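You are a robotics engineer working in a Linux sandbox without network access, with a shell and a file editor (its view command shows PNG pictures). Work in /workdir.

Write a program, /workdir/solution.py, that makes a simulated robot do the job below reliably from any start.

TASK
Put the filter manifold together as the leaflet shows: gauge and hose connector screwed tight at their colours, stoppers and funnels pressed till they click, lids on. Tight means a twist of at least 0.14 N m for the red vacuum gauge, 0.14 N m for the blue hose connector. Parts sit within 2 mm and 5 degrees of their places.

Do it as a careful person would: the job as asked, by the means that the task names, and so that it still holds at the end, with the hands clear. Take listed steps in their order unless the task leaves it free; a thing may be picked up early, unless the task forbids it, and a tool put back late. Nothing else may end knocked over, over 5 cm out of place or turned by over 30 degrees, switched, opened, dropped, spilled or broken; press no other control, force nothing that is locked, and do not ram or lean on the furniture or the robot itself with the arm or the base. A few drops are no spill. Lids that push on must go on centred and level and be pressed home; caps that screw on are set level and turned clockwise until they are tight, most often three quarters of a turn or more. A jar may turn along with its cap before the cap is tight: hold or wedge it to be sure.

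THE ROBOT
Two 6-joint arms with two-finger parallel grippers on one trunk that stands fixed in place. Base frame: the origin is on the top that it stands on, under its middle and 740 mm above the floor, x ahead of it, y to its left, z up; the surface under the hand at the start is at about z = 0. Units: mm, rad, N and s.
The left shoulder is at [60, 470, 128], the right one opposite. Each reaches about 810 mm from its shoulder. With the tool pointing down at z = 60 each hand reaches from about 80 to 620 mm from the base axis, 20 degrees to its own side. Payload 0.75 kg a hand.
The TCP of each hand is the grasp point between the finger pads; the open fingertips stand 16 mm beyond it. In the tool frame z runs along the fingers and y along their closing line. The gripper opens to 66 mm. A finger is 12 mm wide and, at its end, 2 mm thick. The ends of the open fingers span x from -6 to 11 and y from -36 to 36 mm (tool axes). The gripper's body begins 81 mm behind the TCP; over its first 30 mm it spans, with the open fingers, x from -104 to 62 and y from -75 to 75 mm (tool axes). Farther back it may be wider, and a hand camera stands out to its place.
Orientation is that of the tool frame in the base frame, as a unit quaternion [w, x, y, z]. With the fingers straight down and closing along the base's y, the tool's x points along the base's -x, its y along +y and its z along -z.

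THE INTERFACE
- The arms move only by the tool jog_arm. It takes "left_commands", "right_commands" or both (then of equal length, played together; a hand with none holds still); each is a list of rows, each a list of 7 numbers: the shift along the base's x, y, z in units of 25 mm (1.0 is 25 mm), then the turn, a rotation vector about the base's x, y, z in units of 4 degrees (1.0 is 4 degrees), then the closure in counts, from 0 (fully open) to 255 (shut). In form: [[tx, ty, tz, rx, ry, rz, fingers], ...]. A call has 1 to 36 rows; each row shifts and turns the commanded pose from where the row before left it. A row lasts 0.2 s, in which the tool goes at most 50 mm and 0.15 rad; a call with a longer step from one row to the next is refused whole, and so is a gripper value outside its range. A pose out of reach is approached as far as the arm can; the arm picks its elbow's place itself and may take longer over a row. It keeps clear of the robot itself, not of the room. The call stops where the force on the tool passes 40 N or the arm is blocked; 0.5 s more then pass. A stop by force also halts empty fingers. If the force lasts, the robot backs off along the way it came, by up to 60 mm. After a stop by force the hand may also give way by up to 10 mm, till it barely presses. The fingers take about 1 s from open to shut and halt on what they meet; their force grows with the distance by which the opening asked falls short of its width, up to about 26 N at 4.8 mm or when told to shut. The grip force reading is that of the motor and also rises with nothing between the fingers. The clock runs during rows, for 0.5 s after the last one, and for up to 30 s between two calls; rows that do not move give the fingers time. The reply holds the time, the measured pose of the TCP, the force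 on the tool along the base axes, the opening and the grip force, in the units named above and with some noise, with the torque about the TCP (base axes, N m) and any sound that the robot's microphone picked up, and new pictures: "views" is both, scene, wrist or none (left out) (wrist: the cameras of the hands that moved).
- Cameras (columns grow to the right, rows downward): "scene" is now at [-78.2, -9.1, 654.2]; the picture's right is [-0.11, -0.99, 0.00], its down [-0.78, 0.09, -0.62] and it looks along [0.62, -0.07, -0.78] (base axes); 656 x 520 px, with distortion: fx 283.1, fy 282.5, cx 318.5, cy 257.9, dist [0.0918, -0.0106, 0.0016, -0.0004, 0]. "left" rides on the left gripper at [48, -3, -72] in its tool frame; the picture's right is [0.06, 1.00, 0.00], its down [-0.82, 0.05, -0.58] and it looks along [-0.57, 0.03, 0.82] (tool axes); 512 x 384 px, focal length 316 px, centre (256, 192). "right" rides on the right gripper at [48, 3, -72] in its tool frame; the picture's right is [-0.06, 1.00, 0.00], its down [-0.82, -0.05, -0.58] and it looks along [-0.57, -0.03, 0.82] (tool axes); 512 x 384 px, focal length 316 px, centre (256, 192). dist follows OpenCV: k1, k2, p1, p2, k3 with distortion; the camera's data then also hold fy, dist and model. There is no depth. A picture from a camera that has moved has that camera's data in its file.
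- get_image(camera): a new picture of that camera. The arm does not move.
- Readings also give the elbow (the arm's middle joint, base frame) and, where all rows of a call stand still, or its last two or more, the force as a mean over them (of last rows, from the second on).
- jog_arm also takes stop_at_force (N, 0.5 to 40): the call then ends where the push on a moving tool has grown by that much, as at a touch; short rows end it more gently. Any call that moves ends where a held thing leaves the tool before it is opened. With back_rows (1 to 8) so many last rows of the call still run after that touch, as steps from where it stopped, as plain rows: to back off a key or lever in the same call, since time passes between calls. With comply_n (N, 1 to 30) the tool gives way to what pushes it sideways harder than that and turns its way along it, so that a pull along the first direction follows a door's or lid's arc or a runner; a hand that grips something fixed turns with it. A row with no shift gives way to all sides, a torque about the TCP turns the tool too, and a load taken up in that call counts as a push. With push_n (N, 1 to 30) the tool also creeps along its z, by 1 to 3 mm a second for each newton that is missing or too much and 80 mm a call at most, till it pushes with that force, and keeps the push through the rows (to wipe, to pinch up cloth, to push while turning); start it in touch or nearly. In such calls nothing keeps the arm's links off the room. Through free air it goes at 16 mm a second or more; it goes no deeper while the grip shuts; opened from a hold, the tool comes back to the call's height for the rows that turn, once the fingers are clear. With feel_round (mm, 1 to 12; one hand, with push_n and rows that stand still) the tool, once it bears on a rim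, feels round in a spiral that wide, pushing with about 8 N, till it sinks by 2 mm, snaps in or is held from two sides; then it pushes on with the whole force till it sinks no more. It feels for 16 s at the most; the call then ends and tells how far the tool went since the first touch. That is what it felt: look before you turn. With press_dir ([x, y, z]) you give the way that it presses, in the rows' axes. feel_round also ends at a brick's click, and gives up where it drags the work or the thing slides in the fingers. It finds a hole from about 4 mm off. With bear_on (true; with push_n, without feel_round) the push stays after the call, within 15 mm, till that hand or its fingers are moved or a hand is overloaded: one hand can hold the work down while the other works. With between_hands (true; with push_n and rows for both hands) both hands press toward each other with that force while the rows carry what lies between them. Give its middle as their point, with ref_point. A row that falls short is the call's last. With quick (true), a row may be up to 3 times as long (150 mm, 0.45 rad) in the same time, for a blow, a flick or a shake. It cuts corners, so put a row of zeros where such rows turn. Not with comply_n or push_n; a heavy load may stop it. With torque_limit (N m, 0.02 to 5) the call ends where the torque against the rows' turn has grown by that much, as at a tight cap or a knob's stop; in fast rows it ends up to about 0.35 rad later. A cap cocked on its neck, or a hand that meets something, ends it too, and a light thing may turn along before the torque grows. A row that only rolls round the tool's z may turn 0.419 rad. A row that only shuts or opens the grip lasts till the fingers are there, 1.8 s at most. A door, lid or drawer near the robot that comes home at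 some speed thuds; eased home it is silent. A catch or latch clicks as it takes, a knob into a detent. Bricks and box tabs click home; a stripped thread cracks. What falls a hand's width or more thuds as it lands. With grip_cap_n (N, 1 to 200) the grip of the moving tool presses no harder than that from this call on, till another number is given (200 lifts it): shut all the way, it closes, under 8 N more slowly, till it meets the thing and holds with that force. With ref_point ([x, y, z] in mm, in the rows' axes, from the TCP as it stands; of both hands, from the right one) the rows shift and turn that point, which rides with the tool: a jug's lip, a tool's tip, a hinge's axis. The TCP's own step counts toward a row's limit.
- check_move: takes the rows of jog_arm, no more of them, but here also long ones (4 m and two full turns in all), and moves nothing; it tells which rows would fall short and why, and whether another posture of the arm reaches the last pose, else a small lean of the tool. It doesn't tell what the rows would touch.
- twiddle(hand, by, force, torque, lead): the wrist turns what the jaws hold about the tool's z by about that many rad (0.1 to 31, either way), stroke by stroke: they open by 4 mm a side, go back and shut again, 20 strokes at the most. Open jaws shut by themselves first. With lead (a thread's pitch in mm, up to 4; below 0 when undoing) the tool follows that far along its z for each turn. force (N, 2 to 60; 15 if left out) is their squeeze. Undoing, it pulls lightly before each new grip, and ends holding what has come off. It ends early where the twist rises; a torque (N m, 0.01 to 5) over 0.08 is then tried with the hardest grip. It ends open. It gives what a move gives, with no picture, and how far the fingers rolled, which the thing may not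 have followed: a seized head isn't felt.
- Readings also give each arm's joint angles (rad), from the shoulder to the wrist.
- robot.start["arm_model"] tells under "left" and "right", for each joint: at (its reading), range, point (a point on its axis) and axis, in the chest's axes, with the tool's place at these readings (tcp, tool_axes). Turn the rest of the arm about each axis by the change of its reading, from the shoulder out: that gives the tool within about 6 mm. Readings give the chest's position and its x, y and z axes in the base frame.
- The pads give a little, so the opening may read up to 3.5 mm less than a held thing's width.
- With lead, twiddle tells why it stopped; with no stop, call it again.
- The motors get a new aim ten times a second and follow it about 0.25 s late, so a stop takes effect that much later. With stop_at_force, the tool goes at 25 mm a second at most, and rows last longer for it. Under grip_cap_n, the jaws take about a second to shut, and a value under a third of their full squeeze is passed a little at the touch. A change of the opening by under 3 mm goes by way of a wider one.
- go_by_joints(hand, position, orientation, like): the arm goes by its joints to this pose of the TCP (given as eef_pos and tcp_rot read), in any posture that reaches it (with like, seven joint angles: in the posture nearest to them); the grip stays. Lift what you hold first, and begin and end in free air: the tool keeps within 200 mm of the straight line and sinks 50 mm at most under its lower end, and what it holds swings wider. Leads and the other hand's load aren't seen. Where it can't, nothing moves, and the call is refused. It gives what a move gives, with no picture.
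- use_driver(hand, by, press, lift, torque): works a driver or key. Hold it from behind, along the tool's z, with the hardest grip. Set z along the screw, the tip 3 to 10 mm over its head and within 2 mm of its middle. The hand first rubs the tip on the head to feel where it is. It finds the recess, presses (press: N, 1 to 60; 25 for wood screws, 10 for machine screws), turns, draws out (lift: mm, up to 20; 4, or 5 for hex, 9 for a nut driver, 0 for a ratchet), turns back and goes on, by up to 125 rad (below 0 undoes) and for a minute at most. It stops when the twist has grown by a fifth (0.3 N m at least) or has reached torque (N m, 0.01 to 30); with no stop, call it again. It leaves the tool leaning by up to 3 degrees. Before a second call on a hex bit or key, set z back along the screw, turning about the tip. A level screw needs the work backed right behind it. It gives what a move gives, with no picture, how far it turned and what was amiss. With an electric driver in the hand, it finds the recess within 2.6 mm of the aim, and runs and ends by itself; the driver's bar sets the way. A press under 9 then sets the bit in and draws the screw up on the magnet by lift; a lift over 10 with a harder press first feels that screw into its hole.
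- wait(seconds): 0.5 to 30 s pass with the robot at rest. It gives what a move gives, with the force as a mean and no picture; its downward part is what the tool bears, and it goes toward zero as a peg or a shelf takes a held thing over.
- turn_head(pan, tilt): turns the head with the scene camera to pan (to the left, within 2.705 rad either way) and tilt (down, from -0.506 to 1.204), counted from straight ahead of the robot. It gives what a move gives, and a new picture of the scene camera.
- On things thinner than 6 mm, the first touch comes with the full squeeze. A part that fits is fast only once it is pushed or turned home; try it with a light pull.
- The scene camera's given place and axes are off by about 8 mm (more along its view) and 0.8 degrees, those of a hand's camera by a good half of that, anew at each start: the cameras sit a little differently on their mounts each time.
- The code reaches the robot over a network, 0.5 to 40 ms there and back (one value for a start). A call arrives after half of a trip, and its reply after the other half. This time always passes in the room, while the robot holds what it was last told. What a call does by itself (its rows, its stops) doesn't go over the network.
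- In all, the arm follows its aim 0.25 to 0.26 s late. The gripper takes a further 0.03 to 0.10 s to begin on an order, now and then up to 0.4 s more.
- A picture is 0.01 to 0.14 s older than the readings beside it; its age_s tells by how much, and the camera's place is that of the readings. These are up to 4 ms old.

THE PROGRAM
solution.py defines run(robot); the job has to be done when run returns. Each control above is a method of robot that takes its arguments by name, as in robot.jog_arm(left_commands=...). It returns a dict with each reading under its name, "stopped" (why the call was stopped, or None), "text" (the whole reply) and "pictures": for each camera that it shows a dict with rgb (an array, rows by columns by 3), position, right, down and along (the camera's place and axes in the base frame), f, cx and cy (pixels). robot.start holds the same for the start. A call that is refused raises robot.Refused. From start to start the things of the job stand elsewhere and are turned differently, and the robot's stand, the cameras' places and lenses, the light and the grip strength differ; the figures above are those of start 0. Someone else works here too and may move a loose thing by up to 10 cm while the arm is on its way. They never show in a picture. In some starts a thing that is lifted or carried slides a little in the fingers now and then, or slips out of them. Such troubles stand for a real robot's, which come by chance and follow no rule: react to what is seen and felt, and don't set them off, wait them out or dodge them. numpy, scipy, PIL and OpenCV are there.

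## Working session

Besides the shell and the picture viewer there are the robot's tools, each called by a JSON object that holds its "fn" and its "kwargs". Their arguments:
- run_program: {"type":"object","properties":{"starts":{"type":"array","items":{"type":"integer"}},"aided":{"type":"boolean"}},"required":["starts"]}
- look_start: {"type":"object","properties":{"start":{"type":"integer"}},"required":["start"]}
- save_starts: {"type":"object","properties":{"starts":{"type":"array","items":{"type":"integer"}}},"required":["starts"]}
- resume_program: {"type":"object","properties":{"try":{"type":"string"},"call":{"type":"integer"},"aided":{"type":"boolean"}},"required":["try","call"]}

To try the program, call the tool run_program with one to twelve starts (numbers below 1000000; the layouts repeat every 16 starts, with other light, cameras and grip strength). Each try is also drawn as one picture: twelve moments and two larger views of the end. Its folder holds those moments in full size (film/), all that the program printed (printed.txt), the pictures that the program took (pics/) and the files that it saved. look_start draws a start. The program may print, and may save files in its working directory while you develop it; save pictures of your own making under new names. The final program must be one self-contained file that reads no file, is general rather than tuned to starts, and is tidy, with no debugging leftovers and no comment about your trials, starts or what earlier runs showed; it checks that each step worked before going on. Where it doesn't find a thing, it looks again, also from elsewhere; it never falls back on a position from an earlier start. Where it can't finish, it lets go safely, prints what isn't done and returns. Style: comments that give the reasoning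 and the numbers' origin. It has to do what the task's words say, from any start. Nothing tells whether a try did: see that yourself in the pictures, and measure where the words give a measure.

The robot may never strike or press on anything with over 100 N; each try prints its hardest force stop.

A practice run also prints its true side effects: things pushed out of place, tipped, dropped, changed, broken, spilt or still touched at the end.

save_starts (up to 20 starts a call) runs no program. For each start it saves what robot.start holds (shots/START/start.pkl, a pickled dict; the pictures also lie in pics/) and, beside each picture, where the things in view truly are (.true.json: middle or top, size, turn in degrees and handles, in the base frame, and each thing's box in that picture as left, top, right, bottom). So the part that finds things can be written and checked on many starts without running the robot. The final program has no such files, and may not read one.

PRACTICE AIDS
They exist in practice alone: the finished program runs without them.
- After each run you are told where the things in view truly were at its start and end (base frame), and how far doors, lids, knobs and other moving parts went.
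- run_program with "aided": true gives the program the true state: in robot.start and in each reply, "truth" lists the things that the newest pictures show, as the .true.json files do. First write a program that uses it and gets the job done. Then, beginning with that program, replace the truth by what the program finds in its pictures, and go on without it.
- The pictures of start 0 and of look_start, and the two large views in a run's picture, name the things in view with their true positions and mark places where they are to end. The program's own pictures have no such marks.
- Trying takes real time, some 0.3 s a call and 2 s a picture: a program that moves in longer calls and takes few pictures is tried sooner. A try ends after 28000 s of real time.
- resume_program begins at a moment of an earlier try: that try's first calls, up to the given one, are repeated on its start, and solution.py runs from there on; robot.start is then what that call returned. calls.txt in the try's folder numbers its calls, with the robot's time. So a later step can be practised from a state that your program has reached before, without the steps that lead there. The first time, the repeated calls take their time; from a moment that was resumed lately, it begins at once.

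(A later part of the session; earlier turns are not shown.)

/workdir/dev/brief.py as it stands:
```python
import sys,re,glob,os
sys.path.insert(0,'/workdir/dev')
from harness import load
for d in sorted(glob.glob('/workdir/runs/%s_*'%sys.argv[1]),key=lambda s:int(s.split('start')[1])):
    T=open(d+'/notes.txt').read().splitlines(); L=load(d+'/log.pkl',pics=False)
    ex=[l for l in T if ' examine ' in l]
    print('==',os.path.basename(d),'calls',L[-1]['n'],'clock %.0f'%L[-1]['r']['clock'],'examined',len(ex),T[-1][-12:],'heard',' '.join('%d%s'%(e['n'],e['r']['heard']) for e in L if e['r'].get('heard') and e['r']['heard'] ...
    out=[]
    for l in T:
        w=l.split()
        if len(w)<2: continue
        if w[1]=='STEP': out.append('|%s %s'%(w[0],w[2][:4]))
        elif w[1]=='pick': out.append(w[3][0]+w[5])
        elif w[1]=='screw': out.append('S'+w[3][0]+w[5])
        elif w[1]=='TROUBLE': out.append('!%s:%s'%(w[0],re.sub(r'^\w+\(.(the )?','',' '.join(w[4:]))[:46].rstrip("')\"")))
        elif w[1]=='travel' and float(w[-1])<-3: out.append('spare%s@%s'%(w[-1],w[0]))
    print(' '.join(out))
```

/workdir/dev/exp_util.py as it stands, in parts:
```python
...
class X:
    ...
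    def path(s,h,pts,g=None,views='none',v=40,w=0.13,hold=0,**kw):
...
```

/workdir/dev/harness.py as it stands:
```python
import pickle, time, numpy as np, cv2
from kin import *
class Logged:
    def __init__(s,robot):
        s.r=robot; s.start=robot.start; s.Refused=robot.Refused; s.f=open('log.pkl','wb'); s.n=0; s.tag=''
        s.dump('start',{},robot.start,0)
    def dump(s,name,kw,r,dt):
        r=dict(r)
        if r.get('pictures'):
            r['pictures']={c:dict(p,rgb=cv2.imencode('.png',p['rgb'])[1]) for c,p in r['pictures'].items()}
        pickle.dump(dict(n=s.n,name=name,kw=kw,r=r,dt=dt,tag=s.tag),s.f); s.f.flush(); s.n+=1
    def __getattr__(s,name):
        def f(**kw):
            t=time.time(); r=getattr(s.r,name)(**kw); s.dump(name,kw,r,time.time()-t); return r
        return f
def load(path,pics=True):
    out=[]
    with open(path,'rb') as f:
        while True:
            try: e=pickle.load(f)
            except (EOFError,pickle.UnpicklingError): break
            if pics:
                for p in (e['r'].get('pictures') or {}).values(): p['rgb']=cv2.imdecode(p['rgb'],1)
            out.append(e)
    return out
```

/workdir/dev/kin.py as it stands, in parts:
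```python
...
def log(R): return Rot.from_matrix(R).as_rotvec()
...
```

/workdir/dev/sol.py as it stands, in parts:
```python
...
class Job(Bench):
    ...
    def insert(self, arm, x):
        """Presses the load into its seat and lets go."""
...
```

{"fn": "run_program", "kwargs": {"starts": [64,65,66,67,68,69,70,71,73,74,77,78], "aided": true}}

```text
start 64: the program ran to its end; ended at 1135 s after 412 calls; force stops 0; side effects: none; picture: runs/017_start64/film.png
truly, at the start (base frame, mm): steel manifold middle [336.0, -79.0, 38.0], turned -89.0 degrees; filter base middle [519.0, 387.0, 16.0], turned 92.0 degrees; glass frit middle [367.0, 323.0, 17.0], turned -90.0 degrees; funnel lid middle [367.0, -307.0, 19.0], turned -90.0 degrees; filter base middle [505.0, 199.0, 25.0], turned -52.0 degrees; glass frit middle [367.0, 235.0, 17.0], turned -90.0 degrees; funnel lid middle [406.0, -399.0, 19.0], turned 123.0 degrees; filter base middle [196.0, 26.0, 25.0], turned -180.0 degrees; glass frit middle [367.0, 147.0, 17.0], turned -90.0 degrees; funnel lid middle [367.0, -483.0, 19.0], turned -90.0 degrees; blue stopper middle [301.0, 378.0, 15.0], turned -84.0 degrees; filter funnel middle [465.0, -252.0, 43.0], turned 51.0 degrees; blue stopper middle [236.0, 238.0, 16.0], turned 36.0 degrees; filter funnel middle [613.0, -375.0, 39.0], turned -40.0 degrees; blue stopper middle [144.0, 130.0, 13.0], turned -47.0 degrees; filter funnel middle [647.0, -516.0, 39.0], turned -58.0 degrees
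truly, at the end (base frame, mm): steel manifold middle [333.0, -79.0, 38.0], turned -89.0 degrees; filter base middle [333.0, -79.0, 85.0], turned 67.0 degrees; glass frit middle [367.0, 323.0, 17.0], turned -90.0 degrees; funnel lid middle [366.0, -307.0, 19.0], turned -90.0 degrees; filter base middle [584.0, 225.0, 25.0], turned -88.0 degrees; glass frit middle [367.0, 235.0, 17.0], turned -90.0 degrees; funnel lid middle [405.0, -399.0, 19.0], turned 123.0 degrees; filter base middle [334.0, -161.0, 85.0], turned 150.0 degrees; glass frit middle [367.0, 147.0, 17.0], turned -90.0 degrees; funnel lid middle [366.0, -483.0, 19.0], turned -90.0 degrees; blue stopper middle [333.0, -79.0, 74.0], turned 161.0 degrees; filter funnel middle [464.0, -251.0, 43.0], turned 51.0 degrees; blue stopper middle [332.0, 3.0, 74.0], turned 124.0 degrees; filter funnel middle [613.0, -375.0, 39.0], turned -40.0 degrees; blue stopper middle [334.0, -161.0, 74.0], turned -77.0 degrees; filter funnel middle [647.0, -516.0, 39.0], turned -58.0 degrees
Trying again: the base is not where it was
Trying again: no way to grip a base
Trying again: no way to grip a base
Trying again: no way to grip a base
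Trying again: no way to grip a base
Trying again: no way to grip a base
Trying again: no way to grip a base
Trying again: no way to grip a base
Trying again: no way to grip a base
Trying again: no way to grip a base
Stopped: the base will not go home
Not done: base, frit, frit, frit, funnel, funnel, funnel, lid, lid, lid

start 65: the program ran to its end; ended at 533 s after 149 calls; force stops 0; side effects: none; picture: runs/017_start65/film.png
truly, at the start (base frame, mm): steel manifold middle [303.0, -147.0, 38.0], turned -8.0 degrees; filter base middle [624.0, 207.0, 25.0], turned -164.0 degrees; glass frit middle [367.0, 323.0, 17.0], turned -90.0 degrees; funnel lid middle [367.0, -307.0, 19.0], turned -90.0 degrees; filter base middle [610.0, 327.0, 25.0], turned -101.0 degrees; glass frit middle [367.0, 235.0, 17.0], turned -90.0 degrees; funnel lid middle [367.0, -395.0, 19.0], turned -90.0 degrees; filter base middle [335.0, -1.0, 25.0], turned -24.0 degrees; glass frit middle [367.0, 147.0, 17.0], turned -90.0 degrees; funnel lid middle [355.0, -556.0, 16.0], turned 89.0 degrees; blue stopper middle [233.0, 253.0, 15.0], turned -165.0 degrees; filter funnel middle [455.0, -307.0, 45.0], turned -90.0 degrees; blue stopper middle [183.0, 166.0, 13.0], turned 134.0 degrees; filter funnel middle [517.0, -405.0, 42.0], turned 13.0 degrees; blue stopper middle [187.0, 68.0, 13.0], turned -61.0 degrees; filter funnel middle [628.0, -430.0, 39.0], turned -12.0 degrees
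truly, at the end (base frame, mm): steel manifold middle [303.0, -148.0, 38.0], turned -8.0 degrees; filter base middle [624.0, 207.0, 25.0], turned -164.0 degrees; glass frit middle [367.0, 323.0, 17.0], turned -90.0 degrees; funnel lid middle [367.0, -307.0, 19.0], turned -90.0 degrees; filter base middle [610.0, 327.0, 25.0], turned -101.0 degrees; glass frit middle [367.0, 235.0, 17.0], turned -90.0 degrees; funnel lid middle [367.0, -395.0, 19.0], turned -90.0 degrees; filter base middle [335.0, -1.0, 25.0], turned -24.0 degrees; glass frit middle [367.0, 147.0, 17.0], turned -90.0 degrees; funnel lid middle [355.0, -556.0, 16.0], turned 89.0 degrees; blue stopper middle [233.0, 253.0, 15.0], turned -165.0 degrees; filter funnel middle [455.0, -307.0, 45.0], turned -90.0 degrees; blue stopper middle [183.0, 166.0, 13.0], turned 134.0 degrees; filter funnel middle [517.0, -405.0, 42.0], turned 13.0 degrees; blue stopper middle [187.0, 68.0, 13.0], turned -61.0 degrees; filter funnel middle [628.0, -430.0, 39.0], turned -12.0 degrees
Trying again: no way to grip a connector
Trying again: no way to grip a connector
Trying again: no way to grip a connector
Trying again: no way to grip a connector
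Trying again: no way to grip a connector
Trying again: no way to grip a connector
Trying again: no way to grip a connector
Trying again: no way to grip a connector
Trying again: no way to grip a connector
Stopped: the connector will not go home
Not done: connector, stopper, stopper, stopper, base, base, base, frit, frit, frit, funnel, funnel, funnel, lid, lid, lid

start 66: the program ran to its end; ended at 1477 s after 710 calls; force stops 0; side effects: none; picture: runs/017_start66/film.png
truly, at the start (base frame, mm): steel manifold middle [267.0, -24.0, 38.0], turned 175.0 degrees; filter base middle [419.0, 336.0, 31.0], turned 30.0 degrees; glass frit middle [319.0, 374.0, 17.0], turned -92.0 degrees; funnel lid middle [317.0, -257.0, 19.0], turned -90.0 degrees; filter base middle [526.0, 253.0, 25.0], turned -171.0 degrees; glass frit middle [316.0, 286.0, 17.0], turned -92.0 degrees; funnel lid middle [317.0, -345.0, 19.0], turned -90.0 degrees; filter base middle [373.0, 96.0, 25.0], turned -98.0 degrees; glass frit middle [314.0, 198.0, 17.0], turned -92.0 degrees; funnel lid middle [320.0, -462.0, 19.0], turned -90.0 degrees; blue stopper middle [186.0, 383.0, 16.0], turned 25.0 degrees; filter funnel middle [386.0, -148.0, 39.0], turned -96.0 degrees; blue stopper middle [117.0, 254.0, 13.0], turned 101.0 degrees; filter funnel middle [459.0, -342.0, 43.0], turned -7.0 degrees; blue stopper middle [227.0, 222.0, 19.0], turned -15.0 degrees; filter funnel middle [405.0, -433.0, 45.0], turned -90.0 degrees
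truly, at the end (base frame, mm): steel manifold middle [267.0, -27.0, 38.0], turned 175.0 degrees; filter base middle [267.0, -27.0, 85.0], turned -19.0 degrees; glass frit middle [267.0, -27.0, 111.0], turned -110.0 degrees; funnel lid middle [186.0, -21.0, 186.0], turned -22.0 degrees; filter base middle [349.0, -34.0, 85.0], turned 168.0 degrees; glass frit middle [186.0, -22.0, 111.0], turned -140.0 degrees; funnel lid middle [267.0, -27.0, 186.0], turned -48.0 degrees; filter base middle [185.0, -21.0, 85.0], turned -86.0 degrees; glass frit middle [349.0, -35.0, 111.0], turned -69.0 degrees; funnel lid middle [349.0, -35.0, 186.0], turned -18.0 degrees; blue stopper middle [185.0, -21.0, 74.0], turned 39.0 degrees; filter funnel middle [185.0, -21.0, 142.0], turned -69.0 degrees; blue stopper middle [267.0, -27.0, 74.0], turned 112.0 degrees; filter funnel middle [349.0, -34.0, 142.0], turned 45.0 degrees; blue stopper middle [349.0, -34.0, 74.0], turned 41.0 degrees; filter funnel middle [267.0, -27.0, 142.0], turned -97.0 degrees
The manifold is assembled.

start 67: the program ran to its end; ended at 558 s after 146 calls; force stops 0; side effects: none; picture: runs/017_start67/film.png
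truly, at the start (base frame, mm): steel manifold middle [330.0, -80.0, 38.0], turned -90.0 degrees; filter base middle [446.0, 378.0, 25.0], turned -150.0 degrees; glass frit middle [367.0, 323.0, 17.0], turned -90.0 degrees; funnel lid middle [367.0, -307.0, 19.0], turned -90.0 degrees; filter base middle [577.0, 222.0, 25.0], turned -103.0 degrees; glass frit middle [367.0, 235.0, 17.0], turned -90.0 degrees; funnel lid middle [367.0, -395.0, 19.0], turned -90.0 degrees; filter base middle [239.0, 371.0, 25.0], turned 21.0 degrees; glass frit middle [367.0, 147.0, 17.0], turned -90.0 degrees; funnel lid middle [347.0, -487.0, 19.0], turned -5.0 degrees; blue stopper middle [313.0, 293.0, 19.0], turned 89.0 degrees; filter funnel middle [448.0, -187.0, 39.0], turned -116.0 degrees; blue stopper middle [282.0, 235.0, 19.0], turned -90.0 degrees; filter funnel middle [485.0, -396.0, 45.0], turned -5.0 degrees; blue stopper middle [146.0, 155.0, 13.0], turned 68.0 degrees; filter funnel middle [442.0, -519.0, 45.0], turned -123.0 degrees
truly, at the end (base frame, mm): steel manifold middle [327.0, -79.0, 38.0], turned -89.0 degrees; filter base middle [446.0, 378.0, 25.0], turned -150.0 degrees; glass frit middle [367.0, 323.0, 17.0], turned -90.0 degrees; funnel lid middle [367.0, -307.0, 19.0], turned -90.0 degrees; filter base middle [577.0, 222.0, 25.0], turned -103.0 degrees; glass frit middle [367.0, 235.0, 17.0], turned -90.0 degrees; funnel lid middle [367.0, -395.0, 19.0], turned -90.0 degrees; filter base middle [239.0, 371.0, 25.0], turned 21.0 degrees; glass frit middle [367.0, 147.0, 17.0], turned -90.0 degrees; funnel lid middle [347.0, -487.0, 19.0], turned -5.0 degrees; blue stopper middle [313.0, 293.0, 19.0], turned 89.0 degrees; filter funnel middle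 [448.0, -187.0, 39.0], turned -116.0 degrees; blue stopper middle [282.0, 235.0, 19.0], turned -90.0 degrees; filter funnel middle [485.0, -396.0, 45.0], turned -5.0 degrees; blue stopper middle [146.0, 155.0, 13.0], turned 68.0 degrees; filter funnel middle [442.0, -519.0, 45.0], turned -123.0 degrees
Trying again: no way to grip a connector
Trying again: no way to grip a connector
Trying again: no way to grip a connector
Trying again: no way to grip a connector
Trying again: no way to grip a connector
Trying again: no way to grip a connector
Trying again: no way to grip a connector
Trying again: no way to grip a connector
Trying again: no way to grip a connector
Stopped: the connector will not go home
Not done: connector, stopper, stopper, stopper, base, base, base, frit, frit, frit, funnel, funnel, funnel, lid, lid, lid

start 68: the program ran to its end; ended at 2033 s after 832 calls; force stops 0; side effects: none; picture: runs/017_start68/film.png
truly, at the start (base frame, mm): steel manifold middle [329.0, -116.0, 38.0], turned 24.0 degrees; filter base middle [465.0, 386.0, 25.0], turned -176.0 degrees; glass frit middle [367.0, 323.0, 17.0], turned -90.0 degrees; funnel lid middle [367.0, -307.0, 19.0], turned -90.0 degrees; filter base middle [595.0, 244.0, 25.0], turned -88.0 degrees; glass frit middle [367.0, 235.0, 17.0], turned -90.0 degrees; funnel lid middle [367.0, -395.0, 19.0], turned -90.0 degrees; filter base middle [348.0, 58.0, 25.0], turned 56.0 degrees; glass frit middle [367.0, 147.0, 17.0], turned -90.0 degrees; funnel lid middle [389.0, -479.0, 19.0], turned -96.0 degrees; blue stopper middle [203.0, 351.0, 13.0], turned 149.0 degrees; filter funnel middle [455.0, -307.0, 45.0], turned -90.0 degrees; blue stopper middle [292.0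, 206.0, 19.0], turned -104.0 degrees; filter funnel middle [517.0, -399.0, 43.0], turned -118.0 degrees; blue stopper middle [167.0, 100.0, 13.0], turned -131.0 degrees; filter funnel middle [497.0, -529.0, 42.0], turned -91.0 degrees
truly, at the end (base frame, mm): steel manifold middle [329.0, -117.0, 38.0], turned 24.0 degrees; filter base middle [404.0, -84.0, 85.0], turned -109.0 degrees; glass frit middle [308.0, 3.0, 5.0], turned -106.0 degrees; funnel lid middle [367.0, -307.0, 19.0], turned -90.0 degrees; filter base middle [329.0, -118.0, 85.0], turned -111.0 degrees; glass frit middle [329.0, -117.0, 111.0], turned -8.0 degrees; funnel lid middle [367.0, -395.0, 19.0], turned -90.0 degrees; filter base middle [255.0, -150.0, 85.0], turned 58.0 degrees; glass frit middle [254.0, -150.0, 111.0], turned 18.0 degrees; funnel lid middle [389.0, -479.0, 19.0], turned -96.0 degrees; blue stopper middle [329.0, -117.0, 74.0], turned -143.0 degrees; filter funnel middle [455.0, -307.0, 45.0], turned -90.0 degrees; blue stopper middle [404.0, -84.0, 74.0], turned 13.0 degrees; filter funnel middle [517.0, -399.0, 43.0], turned -118.0 degrees; blue stopper middle [254.0, -151.0, 74.0], turned -147.0 degrees; filter funnel middle [497.0, -529.0, 42.0], turned -91.0 degrees
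Trying again: the stopper is not where it was
Trying again: the base does not show in the fingers
Trying again: the fingers missed the frit
Trying again: the frit stands on the rim of its seat
Trying again: the frit stands on the rim of its seat
Trying again: the frit stands on the rim of its seat
Trying again: the frit stands on the rim of its seat
Trying again: the frit stands on the rim of its seat
Trying again: the frit stands on the rim of its seat
Trying again: the frit stands on the rim of its seat
Trying again: the frit stands on the rim of its seat
Stopped: the frit will not go home
Not done: frit, frit, funnel, funnel, funnel, lid, lid, lid

start 69: the program ran to its end; ended at 1637 s after 694 calls; force stops 0; side effects: none; picture: runs/017_start69/film.png
truly, at the start (base frame, mm): steel manifold middle [277.0, -27.0, 38.0], turned -87.0 degrees; filter base middle [580.0, 339.0, 25.0], turned -10.0 degrees; glass frit middle [317.0, 373.0, 17.0], turned -90.0 degrees; funnel lid middle [317.0, -257.0, 19.0], turned -90.0 degrees; filter base middle [118.0, 285.0, 25.0], turned 75.0 degrees; glass frit middle [310.0, 286.0, 17.0], turned -90.0 degrees; funnel lid middle [297.0, -354.0, 19.0], turned -91.0 degrees; filter base middle [369.0, 282.0, 22.0], turned 90.0 degrees; glass frit middle [317.0, 197.0, 17.0], turned -90.0 degrees; funnel lid middle [317.0, -433.0, 19.0], turned -90.0 degrees; blue stopper middle [206.0, 398.0, 19.0], turned -95.0 degrees; filter funnel middle [403.0, -230.0, 45.0], turned 10.0 degrees; blue stopper middle [258.0, 263.0, 19.0], turned 2.0 degrees; filter funnel middle [405.0, -345.0, 45.0], turned -90.0 degrees; blue stopper middle [96.0, 145.0, 13.0], turned -46.0 degrees; filter funnel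 middle [434.0, -487.0, 42.0], turned -161.0 degrees
truly, at the end (base frame, mm): steel manifold middle [275.0, -27.0, 38.0], turned -88.0 degrees; funnel lid middle [272.0, 55.0, 186.0], turned -118.0 degrees; funnel lid middle [275.0, -27.0, 186.0], turned -58.0 degrees; funnel lid middle [279.0, -110.0, 186.0], turned -42.0 degrees; blue stopper middle [272.0, 55.0, 74.0], turned -132.0 degrees; filter funnel middle [271.0, 55.0, 142.0], turned 30.0 degrees; blue stopper middle [275.0, -27.0, 74.0], turned -9.0 degrees; filter funnel middle [275.0, -27.0, 142.0], turned 64.0 degrees; blue stopper middle [278.0, -109.0, 74.0], turned -73.0 degrees; filter funnel middle [278.0, -109.0, 142.0], turned -101.0 degrees; red vacuum gauge middle [269.0, 110.0, 73.0], turned -135.0 degrees; blue hose connector middle [280.0, -164.0, 77.0], turned 70.0 degrees; yellow hose middle [380.0, -632.0, 10.0]; yellow coupling middle [200.0, -632.0, 14.0], turned -126.0 degrees; blue hose middle [380.0, -585.0, 10.0]; blue coupling middle [200.0, -585.0, 14.0], turned -126.0 degrees
Trying again: the stopper is not where it was
The manifold is assembled.

start 70: the program ran to its end; ended at 4367 s after 952 calls; force stops 0; side effects: none; picture: runs/017_start70/film.png
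truly, at the start (base frame, mm): steel manifold middle [336.0, -68.0, 38.0], turned -173.0 degrees; filter base middle [196.0, 293.0, 25.0], turned -111.0 degrees; glass frit middle [375.0, 374.0, 17.0], turned -88.0 degrees; funnel lid middle [367.0, -257.0, 19.0], turned -90.0 degrees; filter base middle [493.0, 335.0, 31.0], turned 102.0 degrees; glass frit middle [378.0, 286.0, 17.0], turned -88.0 degrees; funnel lid middle [367.0, -345.0, 19.0], turned -90.0 degrees; filter base middle [500.0, 416.0, 31.0], turned -114.0 degrees; glass frit middle [381.0, 198.0, 17.0], turned -88.0 degrees; funnel lid middle [388.0, -474.0, 19.0], turned 18.0 degrees; blue stopper middle [270.0, 342.0, 19.0], turned 123.0 degrees; filter funnel middle [624.0, -304.0, 39.0], turned 116.0 degrees; blue stopper middle [272.0, 209.0, 19.0], turned 17.0 degrees; filter funnel middle [455.0, -345.0, 45.0], turned -90.0 degrees; blue stopper middle [181.0, 78.0, 13.0], turned -144.0 degrees; filter funnel middle [631.0, -412.0, 39.0], turned -54.0 degrees
truly, at the end (base frame, mm): steel manifold middle [336.0, -68.0, 38.0], turned -173.0 degrees; filter base middle [196.0, 293.0, 25.0], turned -111.0 degrees; glass frit middle [375.0, 374.0, 17.0], turned -88.0 degrees; funnel lid middle [367.0, -257.0, 19.0], turned -90.0 degrees; filter base middle [493.0, 335.0, 31.0], turned 102.0 degrees; glass frit middle [378.0, 286.0, 17.0], turned -88.0 degrees; funnel lid middle [367.0, -345.0, 19.0], turned -90.0 degrees; filter base middle [500.0, 416.0, 31.0], turned -114.0 degrees; glass frit middle [381.0, 198.0, 17.0], turned -88.0 degrees; funnel lid middle [388.0, -474.0, 19.0], turned 18.0 degrees; blue stopper middle [270.0, 342.0, 19.0], turned 123.0 degrees; filter funnel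 middle [624.0, -304.0, 39.0], turned 116.0 degrees; blue stopper middle [272.0, 209.0, 19.0], turned 17.0 degrees; filter funnel middle [455.0, -345.0, 45.0], turned -90.0 degrees; blue stopper middle [181.0, 78.0, 13.0], turned -144.0 degrees; filter funnel middle [631.0, -412.0, 39.0], turned -54.0 degrees
Trying again: no gauge is to be found
Trying again: no gauge is to be found
Trying again: no gauge is to be found
Trying again: no gauge is to be found
Trying again: no gauge is to be found
Trying again: no gauge is to be found
Trying again: no gauge is to be found
Trying again: no gauge is to be found
Trying again: no gauge is to be found
Stopped: the gauge will not go home
Not done: gauge, connector, stopper, stopper, stopper, base, base, base, frit, frit, frit, funnel, funnel, funnel, lid, lid, lid

start 71: the program ran to its end; ended at 1631 s after 767 calls; force stops 0; side effects: none; picture: runs/017_start71/film.png
truly, at the start (base frame, mm): steel manifold middle [336.0, -61.0, 38.0], turned 18.0 degrees; filter base middle [620.0, 266.0, 25.0], turned -43.0 degrees; glass frit middle [367.0, 373.0, 17.0], turned -90.0 degrees; funnel lid middle [367.0, -257.0, 19.0], turned -90.0 degrees; filter base middle [465.0, 412.0, 31.0], turned -127.0 degrees; glass frit middle [367.0, 285.0, 17.0], turned -90.0 degrees; funnel lid middle [367.0, -345.0, 19.0], turned -90.0 degrees; filter base middle [292.0, 370.0, 31.0], turned 78.0 degrees; glass frit middle [367.0, 197.0, 17.0], turned -90.0 degrees; funnel lid middle [367.0, -433.0, 19.0], turned -90.0 degrees; blue stopper middle [199.0, 404.0, 13.0], turned 99.0 degrees; filter funnel middle [449.0, -217.0, 45.0], turned 8.0 degrees; blue stopper middle [166.0, 274.0, 13.0], turned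 143.0 degrees; filter funnel middle [512.0, -346.0, 43.0], turned 125.0 degrees; blue stopper middle [258.0, 222.0, 19.0], turned -56.0 degrees; filter funnel middle [475.0, -475.0, 43.0], turned -92.0 degrees
truly, at the end (base frame, mm): steel manifold middle [337.0, -73.0, 38.0], turned 15.0 degrees; glass frit middle [416.0, -53.0, 111.0], turned -2.0 degrees; funnel lid middle [417.0, -53.0, 186.0], turned -45.0 degrees; filter base middle [337.0, -74.0, 85.0], turned 159.0 degrees; glass frit middle [336.0, -74.0, 111.0], turned 177.0 degrees; funnel lid middle [257.0, -95.0, 186.0], turned -41.0 degrees; filter base middle [416.0, -53.0, 85.0], turned 153.0 degrees; funnel lid middle [336.0, -74.0, 186.0], turned -167.0 degrees; filter funnel middle [257.0, -94.0, 142.0], turned 37.0 degrees; blue stopper middle [337.0, -73.0, 74.0], turned -170.0 degrees; filter funnel middle [337.0, -74.0, 142.0], turned -157.0 degrees; blue stopper middle [416.0, -53.0, 74.0], turned 50.0 degrees; filter funnel middle [416.0, -53.0, 142.0], turned -37.0 degrees; red vacuum gauge middle [204.0, -108.0, 73.0], turned 22.0 degrees; blue hose connector middle [469.0, -39.0, 77.0], turned 116.0 degrees; yellow coupling middle [250.0, -632.0, 14.0], turned -126.0 degrees
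The manifold is assembled.

start 73: the program ran to its end; ended at 898 s after 339 calls; force stops 0; side effects: none; picture: runs/017_start73/film.png
truly, at the start (base frame, mm): steel manifold middle [340.0, -172.0, 38.0], turned 3.0 degrees; filter base middle [460.0, 39.0, 25.0], turned 165.0 degrees; glass frit middle [367.0, 323.0, 17.0], turned -90.0 degrees; funnel lid middle [367.0, -307.0, 19.0], turned -90.0 degrees; filter base middle [482.0, 293.0, 31.0], turned 39.0 degrees; glass frit middle [367.0, 235.0, 17.0], turned -90.0 degrees; funnel lid middle [367.0, -395.0, 19.0], turned -90.0 degrees; filter base middle [374.0, -39.0, 25.0], turned 45.0 degrees; glass frit middle [367.0, 147.0, 17.0], turned -90.0 degrees; funnel lid middle [367.0, -483.0, 19.0], turned -90.0 degrees; blue stopper middle [176.0, 332.0, 13.0], turned 35.0 degrees; filter funnel middle [455.0, -307.0, 45.0], turned -90.0 degrees; blue stopper middle [259.0, 175.0, 19.0], turned 6.0 degrees; filter funnel middle [560.0, -453.0, 39.0], turned -145.0 degrees; blue stopper middle [149.0, 70.0, 13.0], turned 67.0 degrees; filter funnel middle [466.0, -523.0, 45.0], turned -104.0 degrees
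truly, at the end (base frame, mm): steel manifold middle [340.0, -175.0, 38.0], turned 3.0 degrees; filter base middle [460.0, 39.0, 25.0], turned 165.0 degrees; glass frit middle [367.0, 323.0, 17.0], turned -90.0 degrees; funnel lid middle [367.0, -307.0, 19.0], turned -90.0 degrees; filter base middle [482.0, 293.0, 31.0], turned 39.0 degrees; glass frit middle [367.0, 235.0, 17.0], turned -90.0 degrees; funnel lid middle [367.0, -395.0, 19.0], turned -90.0 degrees; filter base middle [374.0, -39.0, 25.0], turned 45.0 degrees; glass frit middle [367.0, 147.0, 17.0], turned -90.0 degrees; funnel lid middle [367.0, -483.0, 19.0], turned -90.0 degrees; blue stopper middle [176.0, 332.0, 13.0], turned 35.0 degrees; filter funnel middle [455.0, -307.0, 45.0], turned -90.0 degrees; blue stopper middle [340.0, -175.0, 74.0], turned -48.0 degrees; filter funnel middle [560.0, -453.0, 39.0], turned -145.0 degrees; blue stopper middle [422.0, -171.0, 74.0], turned 40.0 degrees; filter funnel middle [466.0, -523.0, 45.0], turned -104.0 degrees
Trying again: out of reach
Trying again: out of reach
Trying again: out of reach
Trying again: out of reach
Trying again: out of reach
Trying again: out of reach
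Trying again: out of reach
Trying again: out of reach
Trying again: out of reach
Stopped: the stopper will not go home
Not done: stopper, base, base, base, frit, frit, frit, funnel, funnel, funnel, lid, lid, lid

start 74: the program ran to its end; ended at 1503 s after 650 calls; force stops 0; side effects: none; picture: runs/017_start74/film.png
truly, at the start (base frame, mm): steel manifold middle [330.0, -80.0, 38.0], turned -90.0 degrees; filter base middle [606.0, 224.0, 25.0], turned 157.0 degrees; glass frit middle [367.0, 323.0, 17.0], turned -90.0 degrees; funnel lid middle [367.0, -307.0, 19.0], turned -90.0 degrees; filter base middle [459.0, 21.0, 25.0], turned 152.0 degrees; glass frit middle [367.0, 235.0, 17.0], turned -90.0 degrees; funnel lid middle [367.0, -395.0, 19.0], turned -90.0 degrees; filter base middle [132.0, 271.0, 25.0], turned 127.0 degrees; glass frit middle [367.0, 147.0, 17.0], turned -90.0 degrees; funnel lid middle [367.0, -483.0, 19.0], turned -90.0 degrees; blue stopper middle [258.0, 287.0, 19.0], turned 0.0 degrees; filter funnel middle [470.0, -241.0, 42.0], turned 88.0 degrees; blue stopper middle [252.0, 193.0, 19.0], turned -22.0 degrees; filter funnel middle [455.0, -395.0, 45.0], turned -90.0 degrees; blue stopper middle [170.0, 147.0, 13.0], turned 12.0 degrees; filter funnel middle [620.0, -417.0, 39.0], turned 75.0 degrees
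truly, at the end (base frame, mm): steel manifold middle [329.0, -80.0, 38.0], turned -90.0 degrees; filter base middle [329.0, -80.0, 85.0], turned 113.0 degrees; glass frit middle [329.0, 2.0, 111.0], turned -136.0 degrees; funnel lid middle [329.0, 2.0, 186.0], turned -15.0 degrees; filter base middle [329.0, -162.0, 85.0], turned 143.0 degrees; glass frit middle [330.0, -80.0, 111.0], turned -148.0 degrees; funnel lid middle [329.0, -163.0, 186.0], turned -60.0 degrees; filter base middle [329.0, 2.0, 85.0], turned 140.0 degrees; glass frit middle [328.0, -162.0, 111.0], turned 20.0 degrees; funnel lid middle [329.0, -80.0, 186.0], turned 46.0 degrees; blue stopper middle [329.0, 2.0, 74.0], turned -30.0 degrees; filter funnel middle [329.0, -80.0, 142.0], turned 108.0 degrees; blue stopper middle [329.0, -80.0, 74.0], turned -65.0 degrees; filter funnel middle [329.0, 2.0, 142.0], turned -42.0 degrees; blue stopper middle [329.0, -162.0, 74.0], turned -22.0 degrees; filter funnel middle [329.0, -162.0, 142.0], turned 122.0 degrees
The manifold is assembled.

start 77: the program ran to its end; ended at 1520 s after 702 calls; force stops 0; side effects: none; picture: runs/017_start77/film.png
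truly, at the start (base frame, mm): steel manifold middle [330.0, -115.0, 38.0], turned 21.0 degrees; filter base middle [437.0, 355.0, 31.0], turned -82.0 degrees; glass frit middle [367.0, 323.0, 17.0], turned -90.0 degrees; funnel lid middle [367.0, -307.0, 19.0], turned -90.0 degrees; filter base middle [602.0, 209.0, 25.0], turned -13.0 degrees; glass frit middle [367.0, 235.0, 17.0], turned -90.0 degrees; funnel lid middle [367.0, -395.0, 19.0], turned -90.0 degrees; filter base middle [370.0, 55.0, 25.0], turned -92.0 degrees; glass frit middle [367.0, 147.0, 17.0], turned -90.0 degrees; funnel lid middle [321.0, -519.0, 19.0], turned -101.0 degrees; blue stopper middle [198.0, 348.0, 13.0], turned 176.0 degrees; filter funnel middle [455.0, -307.0, 45.0], turned -90.0 degrees; blue stopper middle [253.0, 248.0, 19.0], turned 169.0 degrees; filter funnel middle [455.0, -395.0, 45.0], turned -90.0 degrees; blue stopper middle [193.0, 145.0, 13.0], turned 176.0 degrees; filter funnel middle [420.0, -482.0, 45.0], turned -150.0 degrees
truly, at the end (base frame, mm): steel manifold middle [330.0, -118.0, 38.0], turned 21.0 degrees; filter base middle [407.0, -88.0, 85.0], turned -3.0 degrees; glass frit middle [407.0, -88.0, 111.0], turned -25.0 degrees; funnel lid middle [407.0, -89.0, 186.0], turned -69.0 degrees; filter base middle [330.0, -118.0, 85.0], turned -36.0 degrees; glass frit middle [330.0, -117.0, 111.0], turned -16.0 degrees; funnel lid middle [254.0, -147.0, 186.0], turned -52.0 degrees; funnel lid middle [331.0, -117.0, 186.0], turned -37.0 degrees; blue stopper middle [330.0, -118.0, 74.0], turned -98.0 degrees; filter funnel middle [254.0, -146.0, 142.0], turned -50.0 degrees; blue stopper middle [407.0, -88.0, 74.0], turned -93.0 degrees; filter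 funnel middle [407.0, -88.0, 142.0], turned -52.0 degrees; filter funnel middle [330.0, -118.0, 142.0], turned -83.0 degrees; red vacuum gauge middle [202.0, -166.0, 73.0], turned 34.0 degrees; blue hose connector middle [458.0, -69.0, 77.0], turned -41.0 degrees; blue coupling middle [250.0, -635.0, 14.0], turned -126.0 degrees
The manifold is assembled.

start 78: the program ran to its end; ended at 4267 s after 902 calls; force stops 0; side effects: none; picture: runs/017_start78/film.png
truly, at the start (base frame, mm): steel manifold middle [286.0, -32.0, 38.0], turned -90.0 degrees; filter base middle [423.0, 119.0, 25.0], turned 54.0 degrees; glass frit middle [317.0, 373.0, 17.0], turned -90.0 degrees; funnel lid middle [317.0, -257.0, 19.0], turned -90.0 degrees; filter base middle [429.0, 211.0, 31.0], turned 48.0 degrees; glass frit middle [317.0, 285.0, 17.0], turned -90.0 degrees; funnel lid middle [317.0, -345.0, 19.0], turned -90.0 degrees; filter base middle [156.0, 77.0, 25.0], turned -134.0 degrees; glass frit middle [317.0, 197.0, 17.0], turned -90.0 degrees; funnel lid middle [316.0, -467.0, 19.0], turned -22.0 degrees; blue stopper middle [236.0, 400.0, 19.0], turned -11.0 degrees; filter funnel middle [413.0, -152.0, 39.0], turned -166.0 degrees; blue stopper middle [171.0, 264.0, 15.0], turned -40.0 degrees; filter funnel middle [431.0, -341.0, 45.0], turned -108.0 degrees; blue stopper middle [90.0, 184.0, 13.0], turned -113.0 degrees; filter funnel middle [421.0, -480.0, 44.0], turned -142.0 degrees
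truly, at the end (base frame, mm): steel manifold middle [286.0, -32.0, 38.0], turned -90.0 degrees; filter base middle [423.0, 119.0, 25.0], turned 54.0 degrees; glass frit middle [317.0, 373.0, 17.0], turned -90.0 degrees; funnel lid middle [317.0, -257.0, 19.0], turned -90.0 degrees; filter base middle [429.0, 211.0, 31.0], turned 48.0 degrees; glass frit middle [317.0, 285.0, 17.0], turned -90.0 degrees; funnel lid middle [317.0, -345.0, 19.0], turned -90.0 degrees; filter base middle [156.0, 77.0, 25.0], turned -134.0 degrees; glass frit middle [317.0, 197.0, 17.0], turned -90.0 degrees; funnel lid middle [316.0, -467.0, 19.0], turned -22.0 degrees; blue stopper middle [236.0, 400.0, 19.0], turned -11.0 degrees; filter funnel middle [413.0, -152.0, 39.0], turned -166.0 degrees; blue stopper middle [171.0, 264.0, 15.0], turned -40.0 degrees; filter funnel middle [431.0, -341.0, 45.0], turned -108.0 degrees; blue stopper middle [90.0, 184.0, 13.0], turned -113.0 degrees; filter funnel middle [421.0, -480.0, 44.0], turned -142.0 degrees
Trying again: no gauge is to be found
Trying again: no gauge is to be found
Trying again: no gauge is to be found
Trying again: no gauge is to be found
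Trying again: no gauge is to be found
Trying again: no gauge is to be found
Trying again: no gauge is to be found
Trying again: no gauge is to be found
Trying again: no gauge is to be found
Stopped: the gauge will not go home
Not done: gauge, connector, stopper, stopper, stopper, base, base, base, frit, frit, frit, funnel, funnel, funnel, lid, lid, lid
```

```bash
cd /workdir && sort -k3 -n tmp/mem.log | tail -1; python dev/brief.py 017 | cut -c1-520; for s in 64 65 66 70 74; do ls -l --time-style=+%T runs/017_start$s/notes.txt | cut -d' ' -f6-; done
```

```text
23:14:39 36 3005232
== 017_start64 calls 412 clock 1135 examined 21  END cpu 158 heard 
|21 gaug r20 Sl0 |148 conn r0 Sr0 |237 stop r20 |262 stop l20 |303 stop l10 |336 base r0 |363 base l30 !365:base is not where it was l40 |402 base !404:no way to grip a base !405:no way to grip a base !406:no way to grip a base !407:no way to grip a base !408:no way to grip a base !409:no way to grip a base !410:no way to grip a base !411:no way to grip a base !412:no way to grip a base
== 017_start65 calls 149 clock 533 examined 17  END cpu 110 heard 
|21 gaug r0 Sr0 |139 conn !141:no way to grip a connector !142:no way to grip a connector !143:no way to grip a connector !144:no way to grip a connector !145:no way to grip a connector !146:no way to grip a connector !147:no way to grip a connector !148:no way to grip a connector !149:no way to grip a connector
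== 017_start66 calls 710 clock 1477 examined 23  END cpu 126 heard 672pop
|21 gaug r10 Sr0 |147 conn r60 Sr7 spare-17@278 |279 stop l20 |310 stop l10 |345 stop l-10 |378 base l0 |409 base l10 |438 base l20 |467 frit l0 |489 frit l20 |517 frit l10 |540 funn r0 |568 funn r0 |598 funn r10 |626 lid r0 |649 lid r10 |679 lid r10
== 017_start67 calls 146 clock 558 examined 18  END cpu 112 heard 
|21 gaug r20 Sl0 |136 conn !138:no way to grip a connector !139:no way to grip a connector !140:no way to grip a connector !141:no way to grip a connector !142:no way to grip a connector !143:no way to grip a connector !144:no way to grip a connector !145:no way to grip a connector !146:no way to grip a connector
== 017_start68 calls 832 clock 2033 examined 73  END cpu 166 heard 501pop
|21 gaug r0 Sr0 |144 conn r10 Sr0 |244 stop r10 !245:stopper is not where it was r20 |280 stop l30 |306 stop l30 |330 base r10 !338:base does not show in the fingers |363 base l30 |389 base l30 |424 frit l30 |464 frit l30 r0 !512:fingers missed the frit l30 !578:frit stands on the rim of its seat !608:frit stands on the rim of its seat r0 !681:frit stands on the rim of its seat !695:frit stands on the rim of its seat !709:frit stands on the rim of its seat r0 !791:frit stands on the rim of its seat !803:frit stands
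== 017_start69 calls 694 clock 1637 examined 28  END cpu 136 heard 
|21 gaug r20 Sl0 |171 conn r0 Sr0 |266 stop r20 |293 stop l10 !295:stopper is not where it was l10 |331 stop l0 |358 base l30 |390 base l10 |417 base l-10 |444 frit l30 |469 frit l10 |502 frit l0 |526 funn r20 |556 funn r0 |581 funn r0 |606 lid r20 |637 lid r10 |667 lid r0
== 017_start70 calls 952 clock 4367 examined 313  END cpu 909 heard 
|21 gaug !151:no gauge is to be found !253:no gauge is to be found !351:no gauge is to be found !448:no gauge is to be found !554:no gauge is to be found !652:no gauge is to be found !749:no gauge is to be found !853:no gauge is to be found !951:no gauge is to be found
== 017_start71 calls 767 clock 1631 examined 18  END cpu 110 heard 615pop
|21 gaug r-50 Sr0 |137 conn r20 Sr11 |273 stop l30 |303 stop l-20 |335 stop l20 |375 base l20 |410 base l20 |449 base l30 |481 frit l20 |511 frit l20 |544 frit l30 |572 funn r0 r0 |632 funn r0 |656 funn r20 |679 lid r20 |708 lid r0 |736 lid r0
== 017_start73 calls 339 clock 898 examined 21 9 END cpu 79 heard 
|20 gaug r0 Sr0 |143 conn r0 Sr0 |228 stop r0 |253 stop r30 |280 stop l40 !284:out of reach l40 !292:out of reach l40 !307:out of reach l40 !312:out of reach l40 !317:out of reach l40 !322:out of reach l40 !327:out of reach l40 !332:out of reach l40 !337:out of reach
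== 017_start74 calls 650 clock 1503 examined 24  END cpu 130 heard 
|21 gaug spare-13@60 spare-14@63 r20 Sl0 |154 conn r-50 Sr0 |231 stop r20 |256 stop l20 |289 stop l10 |315 base r20 |339 base l30 |368 base l10 |397 frit l40 |433 frit l20 |462 frit l10 |492 funn r20 |523 funn r0 |548 funn r10 |572 lid r20 |598 lid r0 |625 lid r0
== 017_start77 calls 702 clock 1520 examined 20  END cpu 107 heard 
|21 gaug r0 Sr0 |142 conn r10 Sr0 |230 stop r20 |256 stop l30 |287 stop l30 |314 base r20 |340 base l30 |379 base l40 |405 frit l30 |447 frit l30 |492 frit l40 |516 funn r0 |538 funn r10 |564 funn r0 |591 lid r10 r10 |646 lid r0 |674 lid r0
== 017_start78 calls 902 clock 4267 examined 291  END cpu 849 heard 
|21 gaug !162:no gauge is to be found !252:no gauge is to be found !341:no gauge is to be found !437:no gauge is to be found !530:no gauge is to be found !623:no gauge is to be found !717:no gauge is to be found !810:no gauge is to be found !901:no gauge is to be found
23:34:58 runs/017_start64/notes.txt
23:19:29 runs/017_start65/notes.txt
23:43:46 runs/017_start66/notes.txt
00:30:46 runs/017_start70/notes.txt
23:42:25 runs/017_start74/notes.txt
```

```bash
cd /workdir && for s in 70 78; do grep "examine \['gauge" runs/017_start$s/notes.txt | head -4 | cut -c1-130; done; for s in 65 67; do grep "examine .*connector" runs/017_start$s/notes.txt | tail -2| cut -c1-130; grep plan runs/017_start$s/notes.txt | sed -n '2,7p' | cut -c1-100; done; grep "plan\|examine" runs/017_start64/notes.txt | awk '$1>360 && $1<405' | cut -c1-120; awk '$1>=280&&$1<=292' runs/017_start73/notes.txt | cut -c1-130 | head -24
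```

```text
44 examine ['gauge'] [ 282. -219.   30.] score 0.41 ('gauge', array([ 291., -220.,    8.]), 2)
52 examine ['gauge'] [ 249. -531.   30.] score 0.29 ('gauge', array([ 258., -504.,   -1.]), 45)
54 examine ['gauge'] [ 597. -531.   30.] score 0.25 ('gauge', array([ 622., -506.,   -2.]), 51)
57 examine ['gauge'] [246. 561.  30.] score 0.26 ('gauge', array([257., 550.,   4.]), 60)
46 examine ['gauge'] [ 174. -234.   30.] score 0.28 ('gauge', array([ 185., -241.,    2.]), 1)
50 examine ['gauge'] [ 201. -528.   30.] score 0.27 ('gauge', array([ 206., -500.,   -2.]), 53)
52 examine ['gauge'] [ 546. -531.   30.] score 0.24 ('gauge', array([ 578., -562.,   11.]), 60)
55 examine ['gauge'] [201. 564.  30.] score 0.29 ('gauge', array([208., 542.,   7.]), 67)
29 examine ['connector', 'stopper'] [228. 261.  20.] score 0.83 ('stopper', array([232., 255.,   3.]), 16)
34 examine ['connector'] [ 234. -441.   20.] score 0.67 ('connector', array([ 254., -441.,   14.]), 92)
139 plan direct inf None
141 plan by [225. -15.   0.] inf + 3.0 None
141 plan by [ 90. 105.   0.] inf + 3.2 None
141 plan by [435.   0.   0.] inf + 3.7 None
141 plan by [435.   0.   0.] inf + 15.2 None
141 plan direct inf None
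31 examine ['connector', 'stopper'] [ 306. -486.   20.] score 0.60 ('connector', array([ 296., -464.,   18.]), 90)
136 plan direct inf None
138 plan by [150.   0.   0.] inf + 3.0 None
138 plan by [225.   0.   0.] inf + 3.0 None
138 plan by [120. -75.   0.] inf + 3.0 None
138 plan direct inf None
139 plan by [150.   0.   0.] inf + 3.0 None
363 plan direct 2.4 ('left', array([504., 200.,  -0.]), 30)
373 examine ['base'] [564. 222.  30.] score 0.66 ('base', array([584., 225.,  49.]), 179)
373 plan direct 5.1 ('left', array([497., 388.,   3.]), 40)
402 plan direct inf None
404 plan by [150.   0.   0.] inf + 3.3 None
404 plan by [150.   0.   0.] inf + 7.4 None
404 plan by [150.   0.   0.] inf + 7.4 None
404 plan by [225.   0.   0.] inf + 3.3 None
404 plan by [225.   0.   0.] inf + 7.2 None
404 plan by [225.   0.   0.] inf + 7.2 None
404 plan by [120. -75.   0.] inf + 3.3 None
404 plan by [120. -75.   0.] inf + 5.3 None
404 plan by [120. -75.   0.] inf + 7.8 None
404 plan direct inf None
280   manifold q 0.72 n 312 [ 0.1 -0.4  0.  -0.1 -0.   0. ] [ 341.6 -176.6]
280 inspect stopper 0.0 ['0.81', '0.81'] colour 1.00 [array([ 0.2,  0. , -0.4]), array([ 0.7,  0.1, -0.7])] ['0.3', '0.6']
280 check 1 1
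280 STEP stopper -82.8 clock 772.6
280 TRY
280 plan direct 5.5 ('left', array([180., 330.,   1.]), 40)
280 pick stopper left tilt 40
280   travel right height 125 spare 42
281   travel left height 125 spare 14
283   part stopper q 0.74 n 144 colour 1.00 [-0.   0.5 -0.2 -0.5  0.1 -0. ] at [179.8 330.5   0.4]
284 TROUBLE stopper -82.8 Jolt('out of reach')
288 TRY
288 plan direct 5.6 ('left', array([180., 331.,   0.]), 40)
288 pick stopper left tilt 40
288   travel left height 0 spare 12
289   part stopper q 0.77 n 145 colour 1.00 [-0.1 -0.2  0.3 -0.3  0.2  0. ] at [179.8 330.3   0.7]
290   part stopper q 0.70 n 177 colour 1.00 [ 0.3  0.4  0.2  0.4 -0.2  0. ] at [180.  330.7   0.9]
292 TROUBLE stopper -82.8 Jolt('out of reach')
```

```bash
cd /workdir && python dev/show.py tmp/a.png 3 0.8 - 017_start70:44 017_start78:46 017_start65:34 017_start67:31 017_start64:373 017_start73:283; python - <<'EOF'
import sys; sys.path.insert(0,'/workdir/dev')
from harness import *
L=load('/workdir/runs/017_start73/log.pkl',pics=False)
print(L[284]['r']['text'][-500:]); print(L[284]['r']['left_joint angles'],L[284]['r']['left_eef_pos'])
EOF
```

```text
and 0.0 rad)
right_eef_pos: [299.1, -631.1, 226.7]
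right_tcp_rot: [0.001, 0.297, 0.955, 0.016]
right_ft_force: [0.9, -0.4, -1.5]
right_torque: [-0.11, -0.05, -0.01]
right_width: 66.0
right_grasp_force: 0.0
right_joint angles: [-0.614, -0.229, 0.0, 1.824, 0.03, 1.555, -0.012]
right_elbow: [52.0, -465.2, 434.5]
left joints allow a turn about the tool's z of: [0.0, 0.0]
chest position: [-0.1, 0.1, 128.2]
chest axes: [[1.0, 0.0, 0.0], [0.0, 1.0, 0.0], [0.0, 0.0, 1.0]]
head pan, tilt: [-0.002, 0.852]
[0.103, -0.187, 0.0, 2.608, 0.579, 1.197, -2.454] [181.0, 354.9, 51.1]
```

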